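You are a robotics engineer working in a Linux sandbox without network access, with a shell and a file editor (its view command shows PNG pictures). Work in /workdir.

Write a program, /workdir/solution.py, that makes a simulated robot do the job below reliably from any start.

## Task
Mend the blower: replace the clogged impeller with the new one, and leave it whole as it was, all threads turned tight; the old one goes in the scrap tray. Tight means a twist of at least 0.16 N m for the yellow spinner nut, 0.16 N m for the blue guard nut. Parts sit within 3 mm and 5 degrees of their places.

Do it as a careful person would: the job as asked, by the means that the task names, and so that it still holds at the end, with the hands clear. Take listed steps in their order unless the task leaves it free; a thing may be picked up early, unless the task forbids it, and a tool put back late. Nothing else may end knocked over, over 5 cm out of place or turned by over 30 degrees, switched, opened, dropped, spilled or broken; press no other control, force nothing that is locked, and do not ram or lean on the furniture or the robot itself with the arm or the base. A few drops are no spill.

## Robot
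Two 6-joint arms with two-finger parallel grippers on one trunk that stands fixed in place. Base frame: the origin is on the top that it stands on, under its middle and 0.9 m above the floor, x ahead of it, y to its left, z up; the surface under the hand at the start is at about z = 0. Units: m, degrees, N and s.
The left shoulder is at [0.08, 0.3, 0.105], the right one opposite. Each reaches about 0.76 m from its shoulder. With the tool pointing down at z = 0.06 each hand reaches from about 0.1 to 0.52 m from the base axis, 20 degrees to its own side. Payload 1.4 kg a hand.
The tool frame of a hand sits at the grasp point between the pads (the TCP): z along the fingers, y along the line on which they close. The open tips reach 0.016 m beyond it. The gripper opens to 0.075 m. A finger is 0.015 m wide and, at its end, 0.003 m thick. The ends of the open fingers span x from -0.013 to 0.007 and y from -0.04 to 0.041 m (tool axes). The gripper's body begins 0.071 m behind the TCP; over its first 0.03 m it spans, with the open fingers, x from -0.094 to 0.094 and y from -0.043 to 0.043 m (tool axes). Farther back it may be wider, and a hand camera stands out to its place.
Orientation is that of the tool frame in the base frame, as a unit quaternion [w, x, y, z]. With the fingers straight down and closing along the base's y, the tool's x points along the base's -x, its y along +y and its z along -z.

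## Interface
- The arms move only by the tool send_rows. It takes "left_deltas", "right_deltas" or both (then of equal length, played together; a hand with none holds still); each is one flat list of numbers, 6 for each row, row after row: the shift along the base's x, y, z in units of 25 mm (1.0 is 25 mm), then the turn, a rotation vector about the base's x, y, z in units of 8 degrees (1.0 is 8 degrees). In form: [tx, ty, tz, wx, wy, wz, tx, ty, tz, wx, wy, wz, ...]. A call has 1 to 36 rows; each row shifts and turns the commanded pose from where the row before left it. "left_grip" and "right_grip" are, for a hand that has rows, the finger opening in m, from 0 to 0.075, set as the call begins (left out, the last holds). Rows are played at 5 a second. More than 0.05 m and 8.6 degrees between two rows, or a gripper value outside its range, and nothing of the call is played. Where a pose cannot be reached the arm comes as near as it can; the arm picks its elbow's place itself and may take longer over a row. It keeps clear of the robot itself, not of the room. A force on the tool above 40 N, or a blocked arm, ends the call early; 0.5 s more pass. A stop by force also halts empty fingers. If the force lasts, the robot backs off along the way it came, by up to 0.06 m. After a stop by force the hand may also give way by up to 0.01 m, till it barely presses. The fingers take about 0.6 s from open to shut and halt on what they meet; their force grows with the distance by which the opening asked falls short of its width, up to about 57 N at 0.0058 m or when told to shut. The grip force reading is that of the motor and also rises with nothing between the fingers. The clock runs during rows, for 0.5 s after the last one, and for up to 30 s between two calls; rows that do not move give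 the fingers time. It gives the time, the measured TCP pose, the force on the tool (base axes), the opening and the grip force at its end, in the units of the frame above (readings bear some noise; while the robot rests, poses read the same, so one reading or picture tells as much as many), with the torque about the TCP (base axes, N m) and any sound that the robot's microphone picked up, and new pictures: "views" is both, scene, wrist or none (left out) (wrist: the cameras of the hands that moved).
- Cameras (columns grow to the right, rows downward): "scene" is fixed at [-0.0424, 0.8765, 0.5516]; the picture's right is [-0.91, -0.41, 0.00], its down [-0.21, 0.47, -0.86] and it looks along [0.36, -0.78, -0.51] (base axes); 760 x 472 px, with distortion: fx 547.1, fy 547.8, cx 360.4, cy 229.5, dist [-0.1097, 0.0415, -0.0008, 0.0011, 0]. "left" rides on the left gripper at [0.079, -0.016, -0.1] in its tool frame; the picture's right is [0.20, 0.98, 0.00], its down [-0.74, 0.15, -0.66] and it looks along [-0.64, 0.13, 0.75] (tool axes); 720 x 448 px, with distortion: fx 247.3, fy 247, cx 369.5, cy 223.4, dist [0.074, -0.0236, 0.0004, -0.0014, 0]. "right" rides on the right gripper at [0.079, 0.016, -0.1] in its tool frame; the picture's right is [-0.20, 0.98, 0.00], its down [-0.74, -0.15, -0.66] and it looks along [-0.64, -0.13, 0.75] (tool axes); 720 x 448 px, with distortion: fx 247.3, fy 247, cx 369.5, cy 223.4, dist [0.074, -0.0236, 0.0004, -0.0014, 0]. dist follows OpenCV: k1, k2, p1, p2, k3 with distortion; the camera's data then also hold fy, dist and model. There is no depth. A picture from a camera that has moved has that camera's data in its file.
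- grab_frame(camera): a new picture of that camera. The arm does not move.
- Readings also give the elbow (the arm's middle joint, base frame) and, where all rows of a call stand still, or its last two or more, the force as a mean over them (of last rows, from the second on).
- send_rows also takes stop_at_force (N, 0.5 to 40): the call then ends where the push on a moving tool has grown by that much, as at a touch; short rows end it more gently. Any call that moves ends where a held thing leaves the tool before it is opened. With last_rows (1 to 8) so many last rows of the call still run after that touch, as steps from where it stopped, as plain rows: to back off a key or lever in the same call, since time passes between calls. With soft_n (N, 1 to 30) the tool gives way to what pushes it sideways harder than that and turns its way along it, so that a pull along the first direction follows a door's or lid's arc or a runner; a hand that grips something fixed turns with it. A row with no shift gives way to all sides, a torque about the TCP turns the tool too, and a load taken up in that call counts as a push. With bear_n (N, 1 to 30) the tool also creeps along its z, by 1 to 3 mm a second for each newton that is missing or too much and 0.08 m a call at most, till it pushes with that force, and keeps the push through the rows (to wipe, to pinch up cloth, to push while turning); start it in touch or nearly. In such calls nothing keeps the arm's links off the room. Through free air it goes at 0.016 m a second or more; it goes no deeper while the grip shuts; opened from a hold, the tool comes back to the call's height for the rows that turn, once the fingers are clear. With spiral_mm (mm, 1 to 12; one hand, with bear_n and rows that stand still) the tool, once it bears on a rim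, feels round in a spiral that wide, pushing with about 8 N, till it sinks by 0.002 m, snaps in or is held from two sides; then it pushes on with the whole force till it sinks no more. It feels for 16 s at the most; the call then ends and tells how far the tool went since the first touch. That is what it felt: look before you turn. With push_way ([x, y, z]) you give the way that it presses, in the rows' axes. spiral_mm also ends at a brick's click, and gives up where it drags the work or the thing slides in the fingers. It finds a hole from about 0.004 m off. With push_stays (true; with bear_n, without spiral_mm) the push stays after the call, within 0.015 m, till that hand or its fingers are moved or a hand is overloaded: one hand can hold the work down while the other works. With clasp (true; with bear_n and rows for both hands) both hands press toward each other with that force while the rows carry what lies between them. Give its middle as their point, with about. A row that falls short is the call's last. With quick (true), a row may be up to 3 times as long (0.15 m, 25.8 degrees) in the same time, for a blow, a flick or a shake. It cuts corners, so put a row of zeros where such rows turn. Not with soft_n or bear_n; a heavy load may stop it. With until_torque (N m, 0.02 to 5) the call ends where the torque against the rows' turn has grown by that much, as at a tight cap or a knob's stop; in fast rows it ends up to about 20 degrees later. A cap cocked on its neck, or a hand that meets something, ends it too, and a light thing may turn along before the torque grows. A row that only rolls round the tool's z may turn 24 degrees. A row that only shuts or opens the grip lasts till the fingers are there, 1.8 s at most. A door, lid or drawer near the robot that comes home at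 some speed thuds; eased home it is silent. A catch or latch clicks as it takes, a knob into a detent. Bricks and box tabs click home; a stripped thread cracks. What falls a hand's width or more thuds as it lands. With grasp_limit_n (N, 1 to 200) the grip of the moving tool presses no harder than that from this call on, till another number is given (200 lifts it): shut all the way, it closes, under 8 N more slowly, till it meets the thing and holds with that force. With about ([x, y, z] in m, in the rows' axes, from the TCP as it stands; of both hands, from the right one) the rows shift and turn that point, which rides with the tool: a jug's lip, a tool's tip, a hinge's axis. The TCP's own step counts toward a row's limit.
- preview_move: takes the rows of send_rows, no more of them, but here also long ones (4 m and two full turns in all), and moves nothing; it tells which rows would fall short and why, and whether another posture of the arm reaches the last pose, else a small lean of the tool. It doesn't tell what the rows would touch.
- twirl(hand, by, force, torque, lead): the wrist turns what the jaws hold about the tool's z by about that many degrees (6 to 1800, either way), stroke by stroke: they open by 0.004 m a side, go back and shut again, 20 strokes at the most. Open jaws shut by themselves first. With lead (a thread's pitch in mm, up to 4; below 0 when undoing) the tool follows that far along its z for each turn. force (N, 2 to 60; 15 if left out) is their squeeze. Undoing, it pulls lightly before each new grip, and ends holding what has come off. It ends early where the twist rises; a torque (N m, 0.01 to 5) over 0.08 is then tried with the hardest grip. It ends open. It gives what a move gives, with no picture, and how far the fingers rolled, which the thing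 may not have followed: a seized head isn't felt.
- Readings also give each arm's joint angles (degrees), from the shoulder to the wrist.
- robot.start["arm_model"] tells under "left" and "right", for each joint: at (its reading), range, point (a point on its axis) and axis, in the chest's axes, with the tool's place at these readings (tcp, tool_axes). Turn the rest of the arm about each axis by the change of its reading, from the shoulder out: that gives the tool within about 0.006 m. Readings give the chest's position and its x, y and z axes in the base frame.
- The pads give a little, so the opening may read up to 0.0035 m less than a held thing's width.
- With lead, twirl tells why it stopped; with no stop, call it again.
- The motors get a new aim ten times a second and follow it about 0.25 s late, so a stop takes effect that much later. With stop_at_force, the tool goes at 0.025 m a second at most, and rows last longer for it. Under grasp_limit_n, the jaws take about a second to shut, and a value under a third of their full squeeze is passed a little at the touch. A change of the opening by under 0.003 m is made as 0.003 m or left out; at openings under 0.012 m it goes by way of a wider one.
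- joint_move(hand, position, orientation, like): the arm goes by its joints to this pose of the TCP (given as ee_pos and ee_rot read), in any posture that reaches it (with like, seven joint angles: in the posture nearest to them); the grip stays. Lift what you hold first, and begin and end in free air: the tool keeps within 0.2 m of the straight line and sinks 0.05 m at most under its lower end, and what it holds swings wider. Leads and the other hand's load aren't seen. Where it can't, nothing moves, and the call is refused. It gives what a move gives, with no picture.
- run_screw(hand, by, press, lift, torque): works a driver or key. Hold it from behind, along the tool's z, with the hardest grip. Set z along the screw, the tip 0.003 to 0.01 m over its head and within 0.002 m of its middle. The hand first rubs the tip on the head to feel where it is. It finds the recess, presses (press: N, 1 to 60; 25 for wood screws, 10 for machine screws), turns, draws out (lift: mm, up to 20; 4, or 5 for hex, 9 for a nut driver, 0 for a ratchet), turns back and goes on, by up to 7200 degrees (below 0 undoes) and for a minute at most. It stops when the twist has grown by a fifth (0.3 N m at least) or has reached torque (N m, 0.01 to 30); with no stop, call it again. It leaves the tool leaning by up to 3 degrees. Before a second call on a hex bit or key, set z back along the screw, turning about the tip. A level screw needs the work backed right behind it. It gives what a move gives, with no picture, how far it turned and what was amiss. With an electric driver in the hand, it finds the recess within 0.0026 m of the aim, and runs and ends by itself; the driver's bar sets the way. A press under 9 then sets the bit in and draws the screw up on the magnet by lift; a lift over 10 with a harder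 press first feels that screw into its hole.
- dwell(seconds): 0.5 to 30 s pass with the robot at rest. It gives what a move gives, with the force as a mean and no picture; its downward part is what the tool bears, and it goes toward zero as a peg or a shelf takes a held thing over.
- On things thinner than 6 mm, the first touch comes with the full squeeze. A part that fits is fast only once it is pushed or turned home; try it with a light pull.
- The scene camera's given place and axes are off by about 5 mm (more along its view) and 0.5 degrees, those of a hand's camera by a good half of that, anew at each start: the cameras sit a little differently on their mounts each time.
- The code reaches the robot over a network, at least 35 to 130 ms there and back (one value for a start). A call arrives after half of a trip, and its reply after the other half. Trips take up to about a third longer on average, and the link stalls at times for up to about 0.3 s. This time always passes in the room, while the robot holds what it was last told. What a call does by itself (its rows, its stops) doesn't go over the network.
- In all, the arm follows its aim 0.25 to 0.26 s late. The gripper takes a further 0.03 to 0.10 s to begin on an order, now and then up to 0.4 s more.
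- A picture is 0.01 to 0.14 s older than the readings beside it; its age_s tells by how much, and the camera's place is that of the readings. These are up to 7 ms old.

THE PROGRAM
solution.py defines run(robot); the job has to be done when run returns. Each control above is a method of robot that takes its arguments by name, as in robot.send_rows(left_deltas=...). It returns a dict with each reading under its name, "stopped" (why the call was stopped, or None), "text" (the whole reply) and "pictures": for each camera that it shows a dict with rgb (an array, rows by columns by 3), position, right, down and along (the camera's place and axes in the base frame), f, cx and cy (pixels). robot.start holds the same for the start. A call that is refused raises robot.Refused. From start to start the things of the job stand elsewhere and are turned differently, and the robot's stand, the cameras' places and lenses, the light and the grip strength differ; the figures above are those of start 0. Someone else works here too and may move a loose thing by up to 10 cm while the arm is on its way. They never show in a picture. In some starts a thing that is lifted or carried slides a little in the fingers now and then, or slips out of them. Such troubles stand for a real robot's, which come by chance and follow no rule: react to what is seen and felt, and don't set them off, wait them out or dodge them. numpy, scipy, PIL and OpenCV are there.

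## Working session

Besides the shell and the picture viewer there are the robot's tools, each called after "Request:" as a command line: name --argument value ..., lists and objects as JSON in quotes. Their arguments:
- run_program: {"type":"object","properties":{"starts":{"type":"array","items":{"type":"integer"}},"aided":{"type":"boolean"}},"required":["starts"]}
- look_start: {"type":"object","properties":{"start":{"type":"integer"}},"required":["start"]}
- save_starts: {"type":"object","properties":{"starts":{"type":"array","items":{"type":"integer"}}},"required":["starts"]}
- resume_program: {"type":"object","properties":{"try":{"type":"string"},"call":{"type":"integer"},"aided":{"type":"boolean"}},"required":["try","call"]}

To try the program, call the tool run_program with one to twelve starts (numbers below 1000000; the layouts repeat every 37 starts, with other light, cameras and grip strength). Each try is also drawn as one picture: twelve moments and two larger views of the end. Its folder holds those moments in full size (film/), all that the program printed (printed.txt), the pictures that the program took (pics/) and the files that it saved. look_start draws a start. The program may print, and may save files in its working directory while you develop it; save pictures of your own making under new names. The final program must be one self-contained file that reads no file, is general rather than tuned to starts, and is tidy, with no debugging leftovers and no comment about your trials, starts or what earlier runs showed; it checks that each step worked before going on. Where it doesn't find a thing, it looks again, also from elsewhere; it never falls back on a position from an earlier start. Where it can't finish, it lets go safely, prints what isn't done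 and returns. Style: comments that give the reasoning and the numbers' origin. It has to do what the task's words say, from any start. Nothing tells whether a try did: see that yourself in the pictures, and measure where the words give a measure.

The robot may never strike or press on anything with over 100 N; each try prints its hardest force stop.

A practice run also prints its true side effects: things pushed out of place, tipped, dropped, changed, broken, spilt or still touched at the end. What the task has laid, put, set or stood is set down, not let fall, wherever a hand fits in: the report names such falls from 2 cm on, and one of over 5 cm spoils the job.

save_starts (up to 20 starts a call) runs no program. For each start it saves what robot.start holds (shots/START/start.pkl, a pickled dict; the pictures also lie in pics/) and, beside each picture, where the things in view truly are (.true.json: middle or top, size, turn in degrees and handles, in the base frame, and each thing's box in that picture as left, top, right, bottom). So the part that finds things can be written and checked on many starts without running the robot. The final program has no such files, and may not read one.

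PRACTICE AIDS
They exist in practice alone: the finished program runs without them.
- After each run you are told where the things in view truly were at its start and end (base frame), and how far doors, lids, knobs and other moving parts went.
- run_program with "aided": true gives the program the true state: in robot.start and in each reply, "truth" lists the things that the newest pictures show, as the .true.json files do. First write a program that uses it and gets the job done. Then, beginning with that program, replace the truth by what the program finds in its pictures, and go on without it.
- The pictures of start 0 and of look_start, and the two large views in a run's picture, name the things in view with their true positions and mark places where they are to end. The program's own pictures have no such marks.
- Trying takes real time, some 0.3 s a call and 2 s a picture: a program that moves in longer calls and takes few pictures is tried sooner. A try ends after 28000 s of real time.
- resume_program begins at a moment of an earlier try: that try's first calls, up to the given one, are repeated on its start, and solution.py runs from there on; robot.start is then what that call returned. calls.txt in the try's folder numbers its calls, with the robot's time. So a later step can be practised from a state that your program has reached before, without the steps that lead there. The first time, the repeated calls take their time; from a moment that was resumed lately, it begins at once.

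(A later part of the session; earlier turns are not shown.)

```bash
cd /workdir/dev; sed -n 1,545p p4_job.py
```

```text
# ---------------------------------------------------------------- the job

class Thing:
    def __init__(self, name, model, footprint, colour=None, symmetry=0):
        self.name, self.model, self.colour = name, model, colour
        self.footprint = np.array(footprint)    # discs (x, y, radius) that it covers
        self.symmetry = symmetry                # the least turn that leaves it looking the same; 0 if round
        self.place = None
        self.fitted = False                     # it is on the blower
        self.astray = False                     # it fell, and may lie anywhere and any way up


class Part(Thing):
    """A thing with a seat on the blower. It is gripped on its axis, `height` above its underside."""

    def __init__(self, seat, entry, height, width, *thing, **looks):
        super().__init__(*thing, **looks)
        self.seat, self.height, self.width = seat, height, width
        self.tried = []             # grips that have failed since it fell
        self.phantoms = []          # places at which it seemed to lie, but did not on a closer look
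        self.entry = entry          # height of its underside where it meets the stud or shaft
        self.rise = 0.              # how far a nut stands above its seat, or would if it fell on its thread

    def lose(self):
        self.astray, self.fitted, self.place = True, False, None


def hand_points():
    """The hand's underside in the grip's frame: body, camera, wrist, and the fingers' slanted backs."""
    x, y = np.meshgrid(np.linspace(-.094, .1, 20), np.linspace(-.045, .045, 10))
    camera = [np.linspace((.1, -.03, z), (.1, .03, z), 5) for z in (-.1, -.125)]
    wrist = [circle(.045, z, 20) for z in np.arange(-.1, -.24, -.02)]
    backs = [np.linspace((-.03, side, -.02), (-.06, side, -.052), 5) for side in (-.024, .024)]
    return np.vstack([np.c_[x.ravel(), y.ravel(), np.full(x.size, -.079)], *camera, *wrist, *backs])


HAND = hand_points()
OPEN = .042         # leaves 8 mm beside a nut, knob or hub, and still fits into the impeller
NO_LIMIT = 200      # the grasp limit that lifts any earlier one
TRAY_FLOOR = .004
REACH = .55         # from an arm's foot, at the counter's height
THREAD = .006       # a nut comes off after six turns
TWIST = .4          # N m as read: the 0.16 asked for, twice over, and 0.05 for the wrist's friction
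ROLL = 38           # the most that the hand can lean with its fingers on the counter
# Later tries at a stud go round it, in case the pictures mislead: first along the camera's view, where they are least sure.
OFFSETS = [(0, 0), (0, 0), (.0013, 0), (-.0013, 0), (0, .001), (0, -.001)]


def grasp(part, lean):
    """The grip in the part's frame."""
    return downward((0, 0, part.height), 0, lean)


def groove_grip(way):
    """The grip, in an impeller's frame, on a nut that lies `way` from its axis between the hub and the blades.

    With a lean of 4 degrees the fingers' fronts and slanted backs both pass the rim by 2 mm or more.
    """
    return level(0, 0, np.degrees(np.arctan2(way[1], way[0]))) @ downward((.025, 0, .018), 180, -4)


def pointing(nut):
    """The heading of the axis of a nut that lies on its side."""
    return np.degrees(np.arctan2(nut[1, 2], nut[0, 2]))


def levelled(place, z):
    return level(*place[:2, 3], heading(place), z)


class Job:
    def __init__(self, robot):
        self.arms = [Arm(robot, 'left'), Arm(robot, 'right')]
        self.failures = Setback, robot.Refused
        self.survey = Survey(self.arms)
        self.bare = np.zeros(GRID.shape[:2], bool)
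        self.blower = Thing('blower', HOUSING, [(0, 0, .115), (.05, .06, .06)], symmetry=360)
        self.tray = Thing('scrap tray', TRAY, [(0, 0, .1)])
        nut, wheel = (.0135, .024), (.030, .024)
        self.blue = [Part(level(x, 0, 0, .1205), STUD_TOP, *nut, 'blue nut', NUT, [(0, 0, .013)], 'blue') for x in (-STUD, STUD)]
        self.yellow = Part(level(0, 0, 0, FLOOR + HUB), SHAFT_TOP, *nut, 'yellow nut', NUT, [(0, 0, .013)], 'yellow')
        self.guard = Part(level(0, 0, 0, RIM), STUD_TOP, .017, .026, 'guard', GUARD,
                          [(0, 0, .087), (-STUD, 0, .014), (STUD, 0, .014)], symmetry=180)
        self.old = Part(level(0, 0, 0, FLOOR), SHAFT_TOP, *wheel, 'clogged impeller', IMPELLER, [(0, 0, .052)], 'brown')
        self.new = Part(level(0, 0, 0, FLOOR), SHAFT_TOP, *wheel, 'new impeller', IMPELLER, [(0, 0, .052)])
        self.parts = [*self.blue, self.guard, self.yellow, self.old, self.new]
        for part in self.parts:
            part.fitted = part is not self.new
        self.guard_spot = None      # kept free for the guard, which needs most room
        self.guard_yaw = None       # the way round that it came off
        self.anchor = None          # where the blower stood when the work on a nut began

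    # ------------------------------------------------------------ seeing

    def seat(self, part):
        return self.survey.where(Survey.BLOWER) @ lifted(part.seat, part.rise)

    def place(self, thing):
        return self.seat(thing) if thing.fitted else thing.place

    def model(self, thing):
        if thing is not self.blower:
            return thing.model
        closed = self.guard.fitted
        shown = [p for p in self.parts if p.fitted and (p.seat[2, 3] >= RIM) == closed]
        model = np.vstack([OUTLET if closed else HOUSING] + [placed(p.model, lifted(p.seat, p.rise)) for p in shown])
        return model[model[:, 2] > FLOOR + HUB + .001]      # a nut hides the hub

    def guesses(self, thing, z):
        """Rough places for a thing that stands at the height z."""
        pic, eye = self.arm.look(), self.arm.camera()
        if thing.model is NUT:
            found = nut_matches(pic, eye, thing.colour, z + .01)
        else:
            found = shape_matches(pic, eye, self.model(thing), z, np.arange(0, thing.symmetry + 1, 30))
        return [level(x, y, yaw, z) for x, y, yaw in found]

    def spot(self, thing):
        """Where in the present picture the thing stands, if it is there at all, and how well it shows."""
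        arm, survey, model = self.arm, self.survey, self.model(thing)
        pic, eye = arm.look(), arm.camera()
        if thing is self.tray:
            *place, score = tray_match(pic, eye)
            return (level(*place), score) if score > .2 else (None, 0)
        best = None, 0
        for guess in self.guesses(thing, 0.):
            survey.expect(Survey.LOOSE, guess, .01, 8 * bool(thing.symmetry), .003)
            *_, T, S = survey.predict(arm, Survey.LOOSE)
            T, _, share, met = fit_view(pic, model, T, S, 30 if thing.symmetry else 8)
            for _ in range(2 * bool(thing.symmetry)):       # the rings have given its middle; now try every turn
                T, _, share, met = fit_view(pic, model, best_turn(pic, model, T, thing.symmetry), spread(.005, 2), 26 * (share < .5))
            if share > .6 and met > max(best[1], len(model) / 8) and self.is_it(thing, eye @ inv(T)):
                best = eye @ inv(T), met
                if share > .75:
                    break
        return best

    def likeness(self, nut, z):
        """Tries poses of a nut that lies at the height z; if that is inside an impeller, hub and rim hide a part of it."""
        pic, eye = self.arm.look(), self.arm.camera()
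        for place in self.place(self.old), self.place(self.new):
            if place is not None and z < place[2, 3] + HUB - .005:
                for body in band(.0428, .0518, .0518) + [drum(.012, HUB)]:
                    pic.hide(apply(place, body), eye, 1)
        return nut_likeness(pic, eye, nut.colour)

    def spot_astray(self, part):
        """The pose of a part that fell, a nut any way up, and how well it shows."""
        pic, eye, fits = self.arm.look(), self.arm.camera(), []
        # Counter, top, housing's floor and hub, each with the span of its distances from the shaft.
        floors = [(0., .07, np.inf), (RIM + .004, 0, .125), (FLOOR, 0, .085), (FLOOR + HUB, 0, part.footprint[0, 2] / 2)]
        for z, near, far in floors[:2] if self.guard.fitted else floors:
            guesses = [guess for guess in self.guesses(part, z) if near <= norm(gap(guess, self.blower.place)[:2]) < far
                       and min(norm(guess[:2, 3] - arm.foot) for arm in self.arms) < REACH
                       and all(norm(gap(guess, phantom)[:3]) > .03 for phantom in part.phantoms)]
            if part.model is NUT and guesses:
                likeness = self.likeness(part, z)
                lies = [lie for guess in guesses for lie in nut_lies(guess, eye)]
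                for lie in sorted(lies, key=likeness)[-6:]:
                    place, (score, shown) = climb(likeness, lie)
                    if score > .35:     # a true fit gives 0.5 to 0.9; few things lie aslant
                        fits.append((place, score - .08 * abs(np.sin(np.radians(2 * tilt(place)))), shown))
            for guess in guesses if part.model is not NUT else []:
                place = fit_pose(pic, part.model, guess, eye, [.006, .006, .015], [10, 10, 5], 30)[0]
                if part.symmetry:
                    place = eye @ inv(best_turn(pic, part.model, inv(place) @ eye, part.symmetry))
                place, share, met = fit_pose(pic, part.model, place, eye, .002, 3)
                if share > .5 and met * share > len(part.model) / 14:
                    fits.append((place, met * share, 1))
        place, score, shown = max((fit for fit in fits if self.is_it(part, fit[0])), key=lambda fit: fit[1], default=(None, 0, 0))
        return place, score * shown ** 2

    def follow(self, part):
        """Corrects the place of a fallen part as the hand closes in; False if it is no longer there.

        A leaning hand sees a nut at a flat angle, which tells little of its distance or of how it lies.
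        So the nut is only shifted across the line of sight, and only if it is in plain view.
        """
        if part.model is not NUT:
            return self.watch(part)
        likeness = self.likeness(part, apply(part.place, NUT[:, :3])[:, 2].min())
        sight = part.place[:3, 3] - self.arm.camera()[:3, 3]
        place, (score, _) = climb(likeness, part.place, sight, (2, 2, 2, 1, 1, .5, .5, .25))
        hidden = likeness(part.place)[1] < .6
        part.place = place if score > .4 and not hidden else part.place
        return score > .1 or hidden

    def is_it(self, thing, place):
        """Tells a part from its twin: impellers by their colour, blue nuts by where the other one is."""
        if thing.model is IMPELLER:
            pic = self.arm.look()
            u = pic.project(apply(place, circle(.047, .052, 40)), self.arm.camera())
            u = u[pic.shows(u)].astype(int)
            return len(u) > 0 and (np.median(tint(pic, 'brown')[u[:, 1], u[:, 0]]) > .5) == (thing.colour == 'brown')
        twins = [self.place(p) for p in self.blue if p is not thing and thing in self.blue]
        middle = apply(place, (0, 0, .01))
        return all(twin is None or aside(apply(twin, (0, 0, .01)), middle, self.arm.camera()) > .02 for twin in twins)

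    def watch(self, thing):
        """Updates a thing's place from the present picture; False if it isn't in it."""
        arm, survey, thing = self.arm, self.survey, self.blower if thing.fitted else thing
        slot = Survey.BLOWER if thing is self.blower else Survey.LOOSE
        # Away from the blower the arm's sag falsifies heights by some millimetres. A large part shows by how
        # much; a nut is too small for that and keeps the height that was felt when it was set down.
        height = 0. if thing is self.blower else .0005 if thing.model is NUT else .003
        if thing is self.tray or thing.astray:
            place, _ = self.spot_astray(thing) if thing.astray else self.spot(thing)
            thing.place = thing.place if place is None else place
            return place is not None
        if thing.place is not None:
            if thing is self.blower:
                survey.loosen(slot, .001, .4)       # it stands loose and shifts under the work
            else:
                survey.expect(slot, thing.place, .005, 3, height)
            if survey.observe(arm, self.model(thing), slot, 20) is not None:
                thing.place = survey.where(slot)
                return True
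        place, _ = self.spot(thing)
        if place is None:
            return False
        if thing is self.blower and thing.place is not None:        # one view may not tell its ends apart
            place = turned(place, heading(thing.place) + wrap(heading(place) - heading(thing.place), 180))
        survey.expect(slot, levelled(place, 0. if thing.place is None else thing.place[2, 3]), .03, 4, height)
        if survey.observe(arm, self.model(thing), slot, start=inv(place) @ arm.camera()) is None:
            if thing is self.blower and thing.place is not None:
                survey.expect(slot, thing.place, .003, 1)
            return False
        thing.place = survey.where(slot)
        return True

    def lookouts(self, arm):
        """Poses that between them show all that the arm can reach: bearing and turn, both counted outward."""
        out = np.sign(arm.foot[1])
        for bearing, turn in (-20, -70), (10, 80), (65, 80), (70, -80), (-55, -35), (-20, 70), (-55, -90), (115, -80):
            p = apply(level(*arm.foot, out * bearing), (.28, 0, TRAVEL))
            yield arm.facing(p, out * turn)

    def rest(self, arm):
        arm.travel(arm.facing(apply(level(*arm.foot, 75 * np.sign(arm.foot[1])), (.26, 0, TRAVEL))))

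    def use(self, arm):
        if arm is not self.arm:
            self.rest(self.arm)
            self.arm = arm

    def search(self, thing):
        """Looks for a thing: round the hand, round the blower, then from all round, with the other arm as well."""
        first = self.arm
        near = [first.pose()] + [self.blower.place] * (self.blower.place is not None)
        views = [(first, first.facing(first.over(T), turn)) for T in near for turn in (0, 80, -80)]
        views += [(arm, T) for arm in sorted(self.arms, key=lambda a: a is not first) for T in self.lookouts(arm)]
        for arm, T in views:
            self.use(arm)
            arm.travel(T, grip=None if arm.load else OPEN, still=1, look=True)
            if self.watch(thing):
                return self.use(first)
        self.use(first)
        raise Setback(f'the {thing.name} is nowhere to be seen')

    def see_held(self):
        """Measures how the part lies in the fingers; it may have slid since the last look."""
        arm = self.arm
        pic, model, eye = arm.look(past_load=False), arm.load.model, inv(GRIP) @ arm.lens()
        # The pads fix it across their faces. Along them it is known as well as the aim was, unless its
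        # weight has made it slide down or pivot.
        held, share, met = fit_pose(pic, model, arm.gripped, eye, [.002, .0006, .002], [.8, 1.5, 1])
        for search in (10, 30) if share < .62 else ():
            slid, *fit = fit_pose(pic, model, arm.gripped, eye, [.002, .0006, .005], [.8, 6, 1], search)
            if fit[0] > .62 and fit[1] > 1.25 * met:
                arm.gripped, held, (share, met) = slid, slid, fit
        if share > .55:
            arm.held = held

    def is_seated(self, part, place):
        """Whether a part that is seen at `place` is on its shaft or studs."""
        seat = self.seat(part)
        off, askew = gap(place, seat)[:3], abs(wrap(heading(place) - heading(seat), 180)) * bool(part.symmetry)
        if part.model is NUT:       # its distance from the camera is only roughly known
            return tilt(place) < 8 and abs(off[2]) < .012 and aside(seat[:3, 3], place[:3, 3], self.arm.camera()) < .005
        return max(tilt(place), askew) < 8 and norm(off[:2]) < .004 and abs(off[2]) < .005

    def is_scrapped(self, part):
        """Whether it is the old impeller and stands in the tray, which has 0.025 m to spare on each side of it."""
        if part is not self.old or part.place is None:
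            return False
        return np.abs((inv(self.tray.place) @ part.place)[:2, 3]).max() < .035 and part.place[2, 3] < .015

    # ------------------------------------------------------------ planning

    def things(self, but=None):
        return [t for t in [self.blower, self.tray, *self.parts] if t is not but and self.place(t) is not None]

    def room(self, P, but):
        """How near the points P come to any known thing or to the robot, all taken as solid down to the counter."""
        tops = [apply(self.place(t), top_points(t.model)) for t in self.things(but)]
        tops = np.vstack(tops + [circle(.05, .2, 30) + [*foot, 0] for foot in (*[a.foot for a in self.arms], (0, 0))])
        return np.hypot(cdist(P[:, :2], tops[:, :2]), (P[:, 2:] - tops[:, 2]).clip(0)).min()

    def can(self, T, headroom=.02, clearance=.012):
        """Whether the hand can be at T, and above it, without touching anything."""
        arm, P = self.arm, apply(T, HAND)
        return (arm.solve(T, 4.) is not None and arm.solve(lifted(T, headroom)) is not None
                and P[:, 2].min() > .011 and self.room(P, arm.load) > clearance)

    def yaws(self, place, hold, headroom=.02):
        """The yaws, handiest first, at which the hand can hold a part at `place`; `hold` is the grip in its frame."""
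        ahead = self.arm.chain.bearing(place[:3, 3]) - heading(hold)
        for turn in 0, 20, -20, 40, -40, 60, -60, 80, -80, 100, -100:
            if self.can(turned(place, ahead + turn) @ hold, headroom):
                yield ahead + turn

    def leans(self, part, *places):
        """The leans at which the part can be held at each of the places, which come with the headroom needed."""
        for lean in range(5, 41, 5):
            if all(next(self.yaws(place, grasp(part, lean), headroom), None) is not None for place, headroom in places):
                yield lean

    def sweep(self, nut, hold):
        """The yaws between which the hand can swing round a nut, up to the end of its thread."""
        place = self.survey.where(Survey.BLOWER) @ lifted(nut.seat, .01)
        ahead, ends = self.arm.chain.bearing(place[:3, 3]) - heading(hold), []
        for way in -6, 6:
            yaw, q = ahead, self.arm.solve(turned(place, ahead) @ hold, 4.)
            while q is not None and abs(yaw - ahead) < 130:
                q = self.arm.solve(turned(place, yaw + way) @ hold, 4., q)
                yaw += way * (q is not None)
            ends.append(yaw)
        return ends

    def nut_lean(self, nut):
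        """The least lean that gives long strokes; far from the shoulder an upright hand has none."""
        return max(range(0, 26, 5), key=lambda lean: min(np.ptp(self.sweep(nut, grasp(nut, lean - 3))), 190) - .5 * lean)

    def free_spots(self, part, *holds):
        """Places on the bare counter at which a part can be held in each of these ways, the handiest first."""
        free = self.bare.astype(np.uint8)
        taken = [(t.footprint, self.place(t)) for t in self.things(part)]
        if self.guard_spot is not None and self.guard.fitted and part is not self.guard:
            taken.append((self.guard.footprint, self.guard_spot))
        for discs, place in taken:
            for x, y, r in discs:
                cv2.circle(free, cell(apply(place, (x, y, 0))), int(r / CELL) + 2, 0, -1)
        room = cv2.distanceTransform(free, cv2.DIST_L2, 5) * CELL
        spare = room - part.footprint[0, 2] - (.025 if part.model is NUT else 0)        # room for the fingers
        reach = np.linalg.norm(GRID - self.arm.foot, axis=2)
        cost = np.linalg.norm(GRID - self.blower.place[:2, 3], axis=2) + 2 * np.abs(reach - .3) - 20 * spare.clip(None, .015)
        cost = np.where((spare > -.004) & (reach > .2) & (reach < .45), cost, np.inf)[::3, ::3]
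        for i in np.argsort(cost, axis=None)[:min(300, np.isfinite(cost).sum())]:
            spot = level(*GRID[::3, ::3].reshape(-1, 2)[i])
            for place in (turned(spot, yaw) for yaw in self.yaws(spot, holds[0])):
                if (all(room[cell(apply(place, (x, y, 0)))[::-1]] > r - .004 for x, y, r in part.footprint[1:])
                        and all(self.can(place @ hold) for hold in holds[1:])):
                    yield place
                    break

    # ------------------------------------------------------------ handling

    def approach(self, part, choose):
        """Brings the open fingers round a part, by sight. choose(place) gives the pose to grip it in."""
        arm = self.arm
        for _ in range(5):
            if self.place(part) is None:
                self.search(part)
            for height in .06, .022:        # the last look is late, as the part may be moved meanwhile
                before = self.place(part)
                arm.travel(arm.eased(lifted(choose(before), height)), grip=OPEN, still=1, look=True)
                if not self.watch(part):
                    self.search(part)
                    break
                now = self.place(part)
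                if norm(gap(now, before)[:3]) > .012:
                    break
            else:
                T = choose(now)
                if norm(gap(T, arm.pose())[3:]) > 15:
                    arm.travel(arm.eased(lifted(T, .04)))
                if not arm.line(T, step=.012):
                    raise Setback(f'the fingers met something on the way to the {part.name}')
                arm.settle()
                return
        raise Setback(f'the {part.name} could not be approached')

    def holding(self, part):
        """Notes that the shut fingers have the part."""
        arm, place = self.arm, self.place(part)
        held = inv(arm.pose()) @ (place if part.symmetry or part.astray else turned(place, heading(arm.pose())))
        if abs(arm.width - (.015 if abs(held[1, 2]) > .7 else part.width)) > .005:      # 0.015: a nut by its faces
            part.lose()
            arm.send([], grip=OPEN, still=1)
            raise Setback(f'the fingers missed the {part.name}')
        held[1, 3] -= apply(held, (0, 0, .008))[1]      # the fingers centre it
        arm.load, arm.span, arm.gripped, arm.held = part, arm.width, held, held

    def grip_for(self, part, lean, suits=lambda T: True):
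        """A function that gives, for the place of an upright part, the handiest grip at this lean."""
        def choose(place):
            for yaw in self.yaws(place, grasp(part, lean)) if lean is not None else []:
                if suits(turned(place, yaw) @ grasp(part, lean)):
                    return turned(place, yaw) @ grasp(part, lean)
            part.astray = not part.fitted       # so it will be moved to a better place first
            raise Setback(f'there is no way to grip the {part.name}')

        return choose

    def pick(self, part):
        self.arm.send([], grip=0., still=1)
        self.holding(part)
        self.lift(part)

    def take(self, part, *how):
        """Picks an upright part up, unless the hand has it already."""
        if self.arm.load is not part:
            self.approach(part, self.grip_for(part, *how))
            self.pick(part)

    def lift(self, part):
        """Draws the gripped part straight up until it is clear of the studs or the shaft."""
        arm = self.arm
        T, up = arm.pose(arm.aim), .025
        if self.place(part)[2, 3] > FLOOR / 2:
            for z in np.arange(.01, part.entry - part.seat[2, 3] + .01, .01):
                arm.line(arm.eased(lifted(T, z), 0.), step=.006, still=1)
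                if arm.force[2] < -10:      # the blower weighs about 13 N and would come along
                    arm.line(T)
                    self.let_go()
                    raise Setback(f'the {part.name} does not come off')
            up = max(STUD_TOP + .008 - self.place(part)[2, 3], .02)
        part.fitted, part.place = False, None
        arm.line(arm.eased(lifted(T, up)), step=.015, still=1, look=True)
        self.see_held()

    def lower(self, bottom, step=.0015):
        """Lowers the held part, plumb, until it meets something or its origin is at `bottom`; True if it met."""
        arm = self.arm
        T, drift = arm.pose(arm.aim), np.zeros(6)
        while (arm.pose() @ arm.held)[2, 3] > bottom:
            T, before = lifted(T, -step), arm.pose()[2, 3]
            if not arm.line(nudge(T, drift), still=1):
                return True
            # Joint friction alone reads as up to some 5 N, but then the hand still follows.
            stalled = before - arm.pose()[2, 3] < .6 * step
            if arm.force[2] > (6.5 if stalled else 10) or arm.pose()[2, 3] - T[2, 3] > .008:
                return True
            drift = np.clip(drift + .4 * gap(T, arm.pose()) * [1, 1, 0, 1, 1, 1], *np.outer([-1, 1], [.002] * 3 + [1.] * 3))
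        return False

    def let_go(self):
        """Takes the pressure off, opens and rises out of the way."""
        arm = self.arm
        arm.load = None
        arm.catch_up()
        T = arm.pose(arm.aim)
        T[2, 3] = arm.pose()[2, 3]
        arm.line(T)
        arm.send([], grip=OPEN, still=1)
        arm.line(arm.eased(lifted(T, .02), 0.), step=.015)
        arm.line(arm.eased(lifted(T, .06)), still=1, look=True)

    def put_down(self, part, place, floor=0.):
        """Sets the held part down at `place`, on a surface at the height `floor`."""
        arm = self.arm
        arm.line(arm.eased(lifted(place, .01) @ inv(arm.held)), step=.015)
        met = self.lower(place[2, 3] - .015, .002)
        reached = arm.pose() @ arm.held
        if not met or apply(reached, np.vstack(solids(part.model)))[:, 2].min() > floor + .009:
            self.bare[np.linalg.norm(GRID - place[:2, 3], axis=2) < .02] = False
            raise Setback(f'the {part.name} did not come to rest where it should')
        part.place = reached if part.astray else levelled(reached, reached[2, 3] + .0005)      # the joints give a little
        self.let_go()

    def free_spot(self, part, *holds):
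        """Brings the held part over a free place and makes sure that nothing has been put there."""
        arm = self.arm
        for tries_left in 2, 1, 0:
            place = next(self.free_spots(part, *holds), None)
            if place is None:
                break
            arm.travel(arm.raised(place @ holds[0]), still=1, look=True)
            bare, seen = bare_counter(arm.look(), arm.camera())
            under = np.linalg.norm(GRID - place[:2, 3], axis=2) < part.footprint[0, 2] + .01
            if (under & seen & ~bare).sum() < .4 * under.sum() or not tries_left:
                return place
            self.bare &= ~(under & seen & ~bare)
        raise Setback(f'there is no room on the counter for the {part.name}')

    def park(self, part, *holds):
        arm = self.arm
        place = self.free_spot(part, inv(arm.held), *holds)
        arm.travel(arm.eased(lifted(place, .04) @ inv(arm.held)), still=1, look=True)
        self.see_held()
        part.astray = False
        self.put_down(part, place)
        self.watch(part)

    def line_up(self, part, yaw, offset):
        """Brings the held part to just above its stud or shaft, by sight."""
        arm = self.arm

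        def goal(height):
            seat = self.survey.where(Survey.BLOWER) @ part.seat
            shift = apply(level(0, 0, yaw(seat) + heading(inv(arm.held))), (*offset, 0))
            return level(*seat[:2, 3] + shift[:2], yaw(seat), part.entry + height)

        for height in .025, .006, .004, .004:
            T = goal(height) @ inv(arm.held)
            arm.travel(arm.eased(T) if height > .01 else T)
            arm.settle(.002 if height > .01 else .001, 2)
            seen = self.watch(self.blower)
            self.see_held()
            miss = gap(arm.pose() @ arm.held, goal(height))
            if not seen:
                self.search(self.blower)
            if not seen or norm(miss[:2]) > .015:
                raise Setback('the blower is not where it was')
            if height < .01 and norm(miss[:2]) + np.radians(abs(miss[5])) * STUD * bool(part.symmetry) < .0012:
                break
        arm.line(goal(.0025) @ inv(arm.held))

    def slide_on(self, part, yaw):
        """Lowers the held guard or impeller over its studs or shaft."""
        arm, seat = self.arm, part.seat[2, 3]
        for offset in OFFSETS:
            self.line_up(part, yaw, offset)
            met = self.lower(part.entry - .005) or self.lower(seat + .007, .005) or self.lower(seat - .008)
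            self.see_held()
            if met and (arm.pose() @ arm.held)[2, 3] < seat + .003:
                part.fitted = True
                self.let_go()
                self.watch(self.blower)
                place, share, _ = fit_pose(arm.look(), part.model, self.seat(part), arm.camera(), .002, 2)
                if share > .5 and self.is_seated(part, place):
                    return
                part.lose()
                raise Setback(f'the {part.name} is not seen on its seat')
            arm.line(lifted(arm.pose(), part.entry + .004 - (arm.pose() @ arm.held)[2, 3]), step=.006)
        self.park(part)     # to grip it anew
        raise Setback(f'the {part.name} does not go on')

    # ------------------------------------------------------------ parts that fell

    def any_grip(self, part):
        """A pose and an opening with which to grip a part however it lies, and however near to other things."""
```

```bash
cd /workdir/dev; sed -n 545,1059p p4_job.py
```

```text
        """A pose and an opening with which to grip a part however it lies, and however near to other things."""
        arm, place, grips = self.arm, part.place, []
        ahead, upright = arm.chain.bearing(place[:3, 3]), tilt(place) < 45
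        on_side = 45 <= tilt(place) <= 135
        middle = apply(place, (0, 0, .01))
        middle[2] = apply(place, NUT[:, :3])[:, 2].min() + .0125        # leaning fingertips reach 0.011 m below the grip
        for yaw in np.arange(0, 360, 15) + (pointing(place) if on_side else ahead):
            for lean in np.linspace(-ROLL, ROLL, 9):
                T = turned(place, yaw) @ grasp(part, lean) if upright else downward(middle, yaw, lean)
                # Best are fingers along its axis, as they have the least way to turn it upright, then a handy
                # yaw and a steep view. A nut on its side can be turned up only if it is gripped across its wheel.
                cost = tilt(inv(place) @ T @ FLIP) + .1 * abs(wrap(yaw - ahead)) + (.1 * lean if not upright else abs(lean - 5))
                askew = abs(wrap(yaw - pointing(place), 180)) * on_side
                cost += 2 * askew if askew < 20 else 150 - askew
                grips.append((cost + 60 * sum(norm(gap(T, tried)[3:]) < 25 for tried in part.tried), T))
        grips.sort(key=lambda grip: grip[0])
        for opening, clearance, shifts in (OPEN, .003, [0]), (.034, .002, [0, -.004, .004]):
            tips = apply(inv(GRIP), finger_model(arm.side, opening)[:, :3])
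            for T in (T @ level(shift, 0) for _, T in grips for shift in shifts):
                if self.room(apply(T, tips), part) > clearance and self.can(T, .02, 4 * clearance):
                    return T, opening
        raise Setback(f'there is no way to grip the {part.name}')

    def creep(self, T, part):
        """Lowers the open fingers toward a part that may lie next to anything, stopping at a touch.

        A stop makes the hand give way, so this is not for the last 6 mm, where the tips may well meet the floor.
        """
        self.arm.line(self.arm.eased(T, 0.), step=.006, stop_at_force=12, still=1)
        if self.arm.pose()[2, 3] > T[2, 3] + .006:
            raise Setback(f'the fingers met something on the way to the {part.name}')

    def pick_up(self, part):
        """Grips a part that fell, unless it has gone."""
        arm = self.arm
        T, opening = self.any_grip(part)
        part.tried.append(T)
        arm.travel(arm.eased(lifted(T, .06)), grip=opening, still=1, look=True)
        for height, lower in (.06, .022), (.022, .006):
            before = part.place
            if not self.follow(part) or norm(gap(part.place, before)[:3]) > .02:
                part.place = None
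                return
            T = frame(gap(part.place, before)[:3]) @ T
            arm.line(arm.eased(lifted(T, height), 0.))
            arm.settle(tries=1)
            self.creep(lifted(T, lower), part)
        arm.line(arm.eased(T, 0.), step=.004)
        arm.send([], grip=0., still=1)
        if 45 <= tilt(part.place) <= 135:       # the pads have turned it square to themselves, by its faces if they are close
            askew = wrap(pointing(part.place) - heading(arm.pose()) + 90 * (arm.width < .02), 180)
            part.place = nudge(part.place @ level(0, 0, 0, .01), [0, 0, 0, 0, 0, -askew]) @ level(0, 0, 0, -.01)
        self.holding(part)
        part.tried = []
        self.lift(part)

    def holder(self, part):
        """The impeller into which a nut has fallen, if any."""
        for wheel in (self.old, self.new) if part.model is NUT else ():
            if self.place(wheel) is not None:
                off = gap(part.place, self.place(wheel))
                if norm(off[:2]) < .045 and off[2] < HUB - .005:
                    return wheel
        return None

    def bring_out(self, nut, wheel):
        """Sets an impeller on the counter, turned so that the hand can get at the nut that fell into it."""
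        arm, lean = self.arm, next(self.leans(wheel, (self.place(wheel), .05)), None)
        self.approach(wheel, self.grip_for(wheel, lean, lambda T: abs(apply(inv(T), nut.place[:3, 3])[1]) < .018))
        inside, nut.place = inv(turned(self.place(wheel), heading(arm.pose()))) @ nut.place, None
        self.pick(wheel)
        self.park(wheel, groove_grip(inside[:2, 3]))

    def way_to(self, nut, wheel):
        """Which way from an impeller's axis a nut lies in it. Hub and rim hide much, so three views are summed up."""
        arm, ring, votes = self.arm, circle(.027, .014, 72)[1:], np.zeros(72)
        for T in self.close_views(wheel.place):
            arm.travel(T, grip=OPEN, still=1, look=True)
            if self.watch(wheel):
                pic = arm.look()
                u = pic.project(ring + wheel.place[:3, 3], arm.camera())
                x, y = u[pic.shows(u)].astype(int).T
                votes[pic.shows(u)] += tint(pic, nut.colour)[y, x]
        if votes.sum() < 3:         # one clear view gives about 10
            raise Setback(f'the {nut.name} is not seen in the {wheel.name}')
        near = cdist(ring, ring) < .018
        return (votes * near[(near @ votes).argmax()]) @ ring

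    def fish_out(self, nut, wheel):
        """Moves a nut from inside an impeller to the open counter, where it can be seen how it lies."""
        arm, hold = self.arm, groove_grip(gap(nut.place, self.place(wheel)))

        def grip(back=0.):      # along the leaning fingers the tips enter well clear of the rim
            return frame(wheel.place[:3, 3]) @ hold @ frame((0, 0, -back))

        if wheel.fitted or not self.can(grip(), .02, .005):
            self.bring_out(nut, wheel)
        nut.place = None
        hold = groove_grip(self.way_to(nut, wheel))
        for back in .08, .055, .055:
            arm.travel(arm.eased(grip(back), 0.), grip=.034)
            arm.settle(tries=2)
            self.watch(wheel)
        self.creep(grip(.006), nut)
        arm.line(grip(), step=.004)
        # The pads flank the hub too, which is a little narrower than the nut: squeeze hard only above it.
        arm.send([], grip=0., still=8, grasp_limit_n=4)
        arm.line(grip(.015), step=.006)
        arm.line(arm.eased(lifted(grip(.015), .04), 0.), step=.01)
        arm.send([], grip=0., still=2, grasp_limit_n=NO_LIMIT)
        nut.place = arm.pose() @ inv(hold) @ level(*1.1 * hold[:2, 3], 0, .003)
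        self.holding(nut)
        self.park(nut)
        nut.astray = True

    def roll(self, nut):
        """Sets a held nut down as nearly upright as the hand can lean: from its head on its side, from there on its foot."""
        arm = self.arm

        def tipped(lean):
            return downward((0, 0, 0), 0, lean) @ arm.held

        for inward in 32, 24, 12:       # the wrist allows less lean inward than outward
            lean = min(range(-inward, ROLL + 1, 2), key=lambda lean: tilt(tipped(lean)) + .3 * abs(lean))
            height = max(-apply(tipped(lean), NUT[:, :3])[:, 2].min(), .0125)
            hold, next_hold = downward((0, 0, height), 0, lean), downward((0, 0, .0125), 0, -min(lean, inward))
            if next(self.free_spots(nut, hold, next_hold), None) is not None:
                break
        self.put_down(nut, self.free_spot(nut, hold, next_hold) @ hold @ arm.held)

    def close_views(self, place):
        """Poses that show a place from near by and from three sides."""
        arm = self.arm
        for turn in 0, 80, -80:
            for height in .08, .12, TRAVEL:
                T = arm.facing(np.r_[arm.over(place)[:2], min(place[2, 3] + height, TRAVEL + .02)], turn)
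                x, y, z = apply(inv(T @ inv(GRIP) @ arm.lens()), place[:3, 3])
                if abs(x) < z and -.7 * z < y < .1 * z and self.can(T, 0.):       # lower in the picture come the fingers
                    break
            yield T

    def inspect(self, part):
        """Takes a close look at a fallen part, and more from other sides unless it is seen clearly."""
        place, best = part.place, (None, 0)
        for T in self.close_views(place):
            self.arm.travel(T, grip=OPEN, still=1, look=True)
            if place[2, 3] > FLOOR / 2:
                self.watch(self.blower)
            best = max(best, self.spot_astray(part), key=lambda fit: fit[1])
            if best[1] > .6:
                break
        part.place = best[0]
        if part.place is None:
            part.phantoms.append(place)

    def retrieve(self, part):
        """Finds a part that fell and puts it upright on a free place, unless it fell where it belongs."""
        arm, part.phantoms = self.arm, []
        if arm.load not in (None, part):
            self.park(arm.load)
        for _ in range(8):
            if arm.load is not part:
                if part.place is None:
                    self.search(part)
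                self.inspect(part)
                if part.place is None:
                    continue
                if self.is_seated(part, part.place):
                    part.astray, part.fitted = False, True
                    if part.model is NUT:       # there is no telling how well it is on its thread
                        self.take_off(part)
                    return
                if self.is_scrapped(part):
                    part.astray, part.place = False, levelled(part.place, TRAY_FLOOR)
                    return
                if self.holder(part):
                    self.fish_out(part, self.holder(part))
                else:
                    self.pick_up(part)
            if arm.load is part:
                if part.model is not NUT or tilt(arm.held @ FLIP) < ROLL - 5:
                    return self.park(part)
                self.roll(part)
        raise Setback(f'the {part.name} cannot be put upright')

    # ------------------------------------------------------------ nuts

    def yaw(self, T, hold):
        """The yaw of a hand pose on the scale of sweep()."""
        ahead = self.arm.chain.bearing(T[:3, 3]) - heading(hold)
        return ahead + wrap(heading(T @ inv(hold)) - ahead)

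    def axle(self, nut):
        """What the hand swings round. Each grip drags the blower a little: aim 0.5 mm back toward where it stood."""
        place = self.seat(nut)
        back = (self.anchor @ nut.seat)[:2, 3] - place[:2, 3]
        return frame((*back * min(.25, .0005 / (norm(back) + 1e-9)), 0)) @ place

    def stroke(self, nut, hold, end, shut=True, rate=22., **options):
        """Swings the hand round the nut's axis to the yaw `end`; a shut hand follows the thread's pitch."""
        arm, place, climb = self.arm, self.axle(nut), shut * PITCH / 360
        arm.bias = np.zeros(6)      # the friction that it made up for now pulls the other way
        arm.catch_up()
        start, angles = self.yaw(arm.pose(arm.aim), hold), [arm.aim]
        for yaw in np.linspace(start, end, int(np.ceil(abs(end - start) / rate)) + 1)[1:]:
            angles.append(arm.solve(lifted(turned(place, yaw), climb * (yaw - start)) @ hold, -8., angles[-1]))
            if angles[-1] is None:
                raise Setback(f'the hand cannot swing round the {nut.name}')
        done = arm.send(angles[1:], grip=0. if shut else OPEN, quick=bool(rate > 7), **options)
        nut.rise += climb * (self.yaw(arm.pose(), hold) - start)
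        return done

    def regrip(self, nut, hold, end):
        """Opens, swings back and centres on the nut again."""
        arm = self.arm
        arm.load = None
        self.stroke(nut, hold, end, shut=False, wait=2, look=True)
        # Rows add up with a small creep; in free air the hand shows where the command has really got to.
        arm.sent = frame(.3 * gap(arm.tcp, arm.sent)[:3]) @ arm.sent
        self.watch(self.blower)
        T = turned(self.axle(nut), end) @ hold
        miss = norm(gap(T, arm.pose())[:3])
        if miss > .01:
            raise Setback('the blower has been moved')
        if miss > .0014:
            arm.aim = arm.solve(T, -8., arm.aim)
            arm.settle(.0014, 2)

    def is_free(self, nut):
        """Tries a light pull. A nut that is still on its thread takes the blower along, which shows in the pictures."""
        arm, model = self.arm, self.model(self.blower)
        model = model[np.hypot(*(model[:, :2] - nut.seat[:2, 3]).T) > .0135]
        eye = inv(GRIP) @ arm.lens()

        def seen(grip):     # the grip in the blower's frame
            T0, J = jacobian(lambda x: nudge(grip, x) @ eye, np.zeros(6), [1e-5] * 3 + [.01] * 3)
            return fit_view(arm.look(), model, T0, J @ spread([.001, .001, .003], [1., 1., .5]) @ J.T + spread(.0001, .03))[0] @ inv(eye)

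        arm.look()
        T, low = arm.pose(arm.aim), seen(inv(self.survey.where(Survey.BLOWER)) @ arm.pose())
        T[2, 3] = arm.pose()[2, 3]
        for pull in .002, .004, .006, .008:
            arm.line(lifted(T, pull), still=1, look=True)
            risen = seen(lifted(low, pull / 3))[2, 3] - low[2, 3]
            if risen > .0025:
                return True
            if risen < .001 and arm.force[2] < -6:
                break
        arm.line(T)
        return False

    def unscrew(self, nut):
        """Turns a nut off and lifts it. It is tried before each release near the end, as a free nut would fall."""
        arm = self.arm
        hold = grasp(nut, self.nut_lean(nut))
        first, last = self.sweep(nut, hold)
        self.approach(nut, lambda place: turned(place, first) @ hold)
        self.anchor = self.blower.place
        end = last if nut.rise < THREAD else first      # a nut that only lies on its thread is tried at once
        while nut.rise < 2 * THREAD:
            self.stroke(nut, hold, end, wait=2, look=bool(nut.rise > THREAD - .001))
            self.holding(nut)
            if nut.rise > THREAD - .0004 and self.is_free(nut):
                # Up, and back to the middle of the swing, where the arm has most room to rise.
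                T = arm.eased(lifted(turned(self.seat(nut), (first + last) / 2), .016) @ hold)
                nut.fitted, nut.place, nut.rise = False, None, THREAD
                arm.line(T, still=1, look=True)
                return self.see_held()
            self.regrip(nut, hold, first)
            end = last
        raise Setback(f'the {nut.name} does not come off')

    def start_thread(self, nut):
        """Presses the held nut lightly on its thread, turns it as far as the wrist goes and tries whether it holds."""
        arm = self.arm
        for offset in OFFSETS:
            first, last = self.sweep(nut, inv(arm.held))
            self.line_up(nut, lambda seat: last, offset)
            self.anchor = self.blower.place
            if not self.lower(nut.entry - .008):
                raise Setback(f'the {nut.name} missed its thread')
            self.watch(self.blower)
            self.see_held()
            # Pictures place the nut poorly along the line of sight. The height at which it touched, which
            # should be 2 mm below the tip, tells where on that line it is.
            place = arm.pose() @ arm.held
            sight = place[:3, 3] - arm.camera()[:3, 3]
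            shift = sight / sight[2] * np.clip(nut.entry - .002 - place[2, 3], -.004, .004)
            arm.held = arm.gripped = inv(arm.pose()) @ frame(shift) @ place
            nut.rise = (arm.pose(arm.aim) @ arm.held)[2, 3] - nut.seat[2, 3] + .001
            hold = inv(arm.held)
            self.stroke(nut, hold, last - 42, rate=7.)
            self.stroke(nut, hold, first, rate=15., look=True)
            nut.rise = THREAD - PITCH * (last - first) / 360
            if not self.is_free(nut):
                nut.fitted = True
                return
            nut.rise = THREAD
        self.park(nut)      # to see how it lies and grip it anew
        nut.astray = True
        raise Setback(f'the {nut.name} does not take its thread')

    def tighten(self, nut, hold, first):
        """Turns on in small steps; True once the twist has reached TWIST. It grows by about 0.01 N m a degree."""
        arm, twists = self.arm, [0.]
        for yaw in np.arange(self.yaw(arm.pose(), hold) - 4, first, -4):
            self.stroke(nut, hold, yaw, rate=7., still=1)
            twists.append(arm.moment[2])
            if np.mean(twists[-2:]) > TWIST:
                return True
            if len(twists) > 6 and max(twists) < .15:       # it was only friction that stopped the stroke
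                break
        return False

    # ------------------------------------------------------------ the steps; each can be begun again after a setback

    def get_bearings(self):
        """Finds the blower and learns the nearer arm's errors on it."""
        survey = self.survey
        for arm in self.arms:       # straight up first: the hands start as low as the blower's top
            arm.line(arm.raised(arm.pose()), still=1, look=True)
            survey.observe_fingers(arm)
        for arm in self.arms:
            self.use(arm)
            arm.travel(next(self.lookouts(arm)), still=1, look=True)
            survey.observe_fingers(arm)
            if self.watch(self.blower):
                break
        else:
            self.search(self.blower)
        arm = min(self.arms, key=lambda a: norm(a.foot - self.blower.place[:2, 3]))
        self.use(arm)
        self.rest(self.arms[arm is self.arms[0]])
        # Seen from all round, the guard shows up each joint's offset, and the outlet which end is which.
        ends = np.zeros(2)
        for turn, shift in (-80, 0), (0, .04), (0, -.02), (80, 0):
            p = apply(turned(self.blower.place, arm.chain.bearing(self.blower.place[:3, 3])), (shift, 0, .185))
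            arm.travel(arm.facing(p, turn * np.sign(arm.foot[1])), still=1, look=True)
            survey.observe_fingers(arm)
            if survey.observe(arm, self.model(self.blower), Survey.BLOWER, 30) is None and not self.watch(self.blower):
                self.search(self.blower)
            self.blower.place = survey.where(Survey.BLOWER)
            ends += [support(arm.look(), OUTLET, inv(self.blower.place @ level(0, 0, a)) @ arm.camera()) for a in (0, 180)]
        survey.x[Survey.BLOWER[2]] += 180 * ends.argmax()
        self.blower.place = survey.where(Survey.BLOWER)

    def look_round(self):
        """Finds the new impeller, the tray and room for the parts before anything is taken apart."""
        arm, shown = self.arm, {self.new: 0, self.tray: 0}
        for n, T in enumerate(list(self.lookouts(arm))[1:]):
            arm.travel(T, still=1, look=True)
            self.bare |= bare_counter(arm.look(), arm.camera())[0]
            for thing in shown:
                place, score = self.spot(thing)
                if score > shown[thing]:
                    thing.place, shown[thing] = levelled(place, 0.), score
            if n >= 2:
                self.guard_spot = next(self.free_spots(self.guard, grasp(self.guard, 10)), None)
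                if self.guard_spot is not None and shown[self.new] and shown[self.tray] > .4:
                    break
        for thing in shown:
            if thing.place is None:
                self.search(thing)

    def take_off(self, nut):
        if nut.fitted:
            self.unscrew(nut)
        if self.arm.load is nut:
            self.park(nut)

    def take_guard(self):
        arm, guard = self.arm, self.guard
        if guard.fitted:
            self.guard_yaw = heading(self.seat(guard))
            self.take(guard, next(self.leans(guard, (self.seat(guard), .025)), None))
        if arm.load is guard:
            self.park(guard)

    def scrap_old(self):
        arm, old = self.arm, self.old
        if arm.load is not old and self.is_scrapped(old):
            return
        if arm.load is not old:
            # If the tray is too far for a level impeller, the steepest lean comes nearest to that.
            leans = list(self.leans(old, (self.place(old), .05))) or [None]
            level_there = [lean for lean in self.leans(old, (self.tray.place, 0.)) if lean >= 15 and lean in leans]
            self.take(old, level_there[0] if level_there else leans[-1])
        for _ in range(4):
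            before = self.tray.place
            yaw = next(self.yaws(before, inv(arm.held), 0), arm.chain.bearing(before[:3, 3]))
            arm.travel(arm.eased(lifted(turned(before, yaw), .06) @ inv(arm.held)), still=1, look=True)
            self.see_held()
            if not self.watch(self.tray):
                self.search(self.tray)
            elif norm(gap(self.tray.place, before)[:2]) < .012:
                break
        else:
            raise Setback('the scrap tray cannot be made out')
        self.put_down(old, lifted(turned(self.tray.place, yaw), TRAY_FLOOR), TRAY_FLOOR)
        if not (self.watch(old) and self.is_scrapped(old)):
            old.astray = True       # a closer look will tell
            self.retrieve(old)
            if not self.is_scrapped(old):
                raise Setback('the clogged impeller did not stay in the tray')

    def fit_new(self):
        arm, new = self.arm, self.new
        if not new.fitted:
            if arm.load is not new:
                self.take(new, next(self.leans(new, (new.place, .02), (self.seat(new), .05)), None))
            yaw = next(self.yaws(self.seat(new), inv(arm.held), .05), None)
            if yaw is None:
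                self.park(new)
                raise Setback('the new impeller has to be gripped anew')
            self.slide_on(new, lambda seat: yaw)

    def fit_spinner(self):
        self.fit_new()      # once more, if it had to come out for the nut
        self.screw_on(self.yellow)

    def fit_guard(self):
        arm, guard = self.arm, self.guard

        def yaw(seat):      # it goes back the way round that it came off
            return self.guard_yaw + wrap(heading(seat) - self.guard_yaw, 180)

        if not guard.fitted:
            seat = turned(self.seat(guard), yaw(self.seat(guard)))
            if arm.load is not guard:
                self.take(guard, next(self.leans(guard, (seat, .025), (guard.place, .02)), None),
                          lambda T: self.can(seat @ inv(guard.place) @ T))
            self.slide_on(guard, yaw)

    def screw_on(self, nut):
        arm, lean = self.arm, self.nut_lean(nut)
        hold = grasp(nut, lean)
        if nut.fitted:
            self.approach(nut, lambda place: turned(place, self.sweep(nut, hold)[0]) @ hold)
            self.anchor = self.blower.place
        else:
            self.take(nut, lean)
            self.start_thread(nut)
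        first, last = self.sweep(nut, hold)
        while nut.rise > -THREAD / 2:
            self.regrip(nut, hold, last)
            # A torque stop comes a quarter of a second late, so the last turns are slow.
            free = self.stroke(nut, hold, first, rate=7. if nut.rise < .0015 else 22., wait=2, until_torque=.1)
            self.holding(nut)
            if not free and self.tighten(nut, hold, first):
                break
        self.let_go()
        if not -THREAD / 2 < nut.rise < .002:       # it never came tight, or jammed on the way
            nut.lose()
            nut.rise = nut.rise if nut.rise > 0 else THREAD
            raise Setback(f'the {nut.name} did not run down its thread')
        nut.rise = 0.

    def steps(self):
        one, other = self.blue
        return [('find the blower', self.get_bearings),
                ('find the new impeller and the scrap tray', self.look_round),
                ('take off the first guard nut', lambda: self.take_off(one)),
                ('take off the second guard nut', lambda: self.take_off(other)),
                ('take off the guard', self.take_guard),
                ('take off the spinner nut', lambda: self.take_off(self.yellow)),
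                ('put the clogged impeller in the scrap tray', self.scrap_old),
                ('fit the new impeller', self.fit_new),
                ('screw the spinner nut on tight', self.fit_spinner),
                ('fit the guard', self.fit_guard),
                ('screw the first guard nut on tight', lambda: self.screw_on(one)),
                ('screw the second guard nut on tight', lambda: self.screw_on(other)),
                ('take the hands clear', lambda: self.rest(self.arm))]

    def back_off(self):
        """After a setback: lets go of what is on the blower, keeps hold of anything else, and rises."""
        arm = self.arm
        if arm.load is None or arm.load.fitted:
            arm.load = None
            arm.send([], grip=OPEN, still=1, grasp_limit_n=NO_LIMIT)
        arm.line(arm.raised(arm.pose()), step=.02)

    def attempt(self, step):
        """Does a step, going at it again after each setback; False if it can't be done."""
        for setbacks in range(7):
            try:
                if setbacks:
                    self.back_off()
                for part in sorted(self.parts, key=lambda part: part.model is NUT):     # a nut may lie in a larger part
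                    if part.astray:
                        self.retrieve(part)
                step()
                return True
            except self.failures as why:
                print('Setback:', why)
        return False

    def give_up(self):
        """Sets down what the hand still has, on a free place or else right where it is, and takes the hand clear."""
        arm = self.arm
        for act in (self.back_off, lambda: arm.load and self.park(arm.load), lambda: arm.load and self.lower(-.01, .004),
                    lambda: arm.load and self.let_go(), lambda: self.rest(arm)):
            try:
                act()
            except self.failures as why:
                print('Setback:', why)


def run(robot):
    job = Job(robot)
    steps = job.steps()
    while steps and job.attempt(steps[0][1]):
        print('Done:', steps.pop(0)[0])
    if steps:
        job.give_up()
        print('Not done:', '; '.join(what for what, _ in steps))
```

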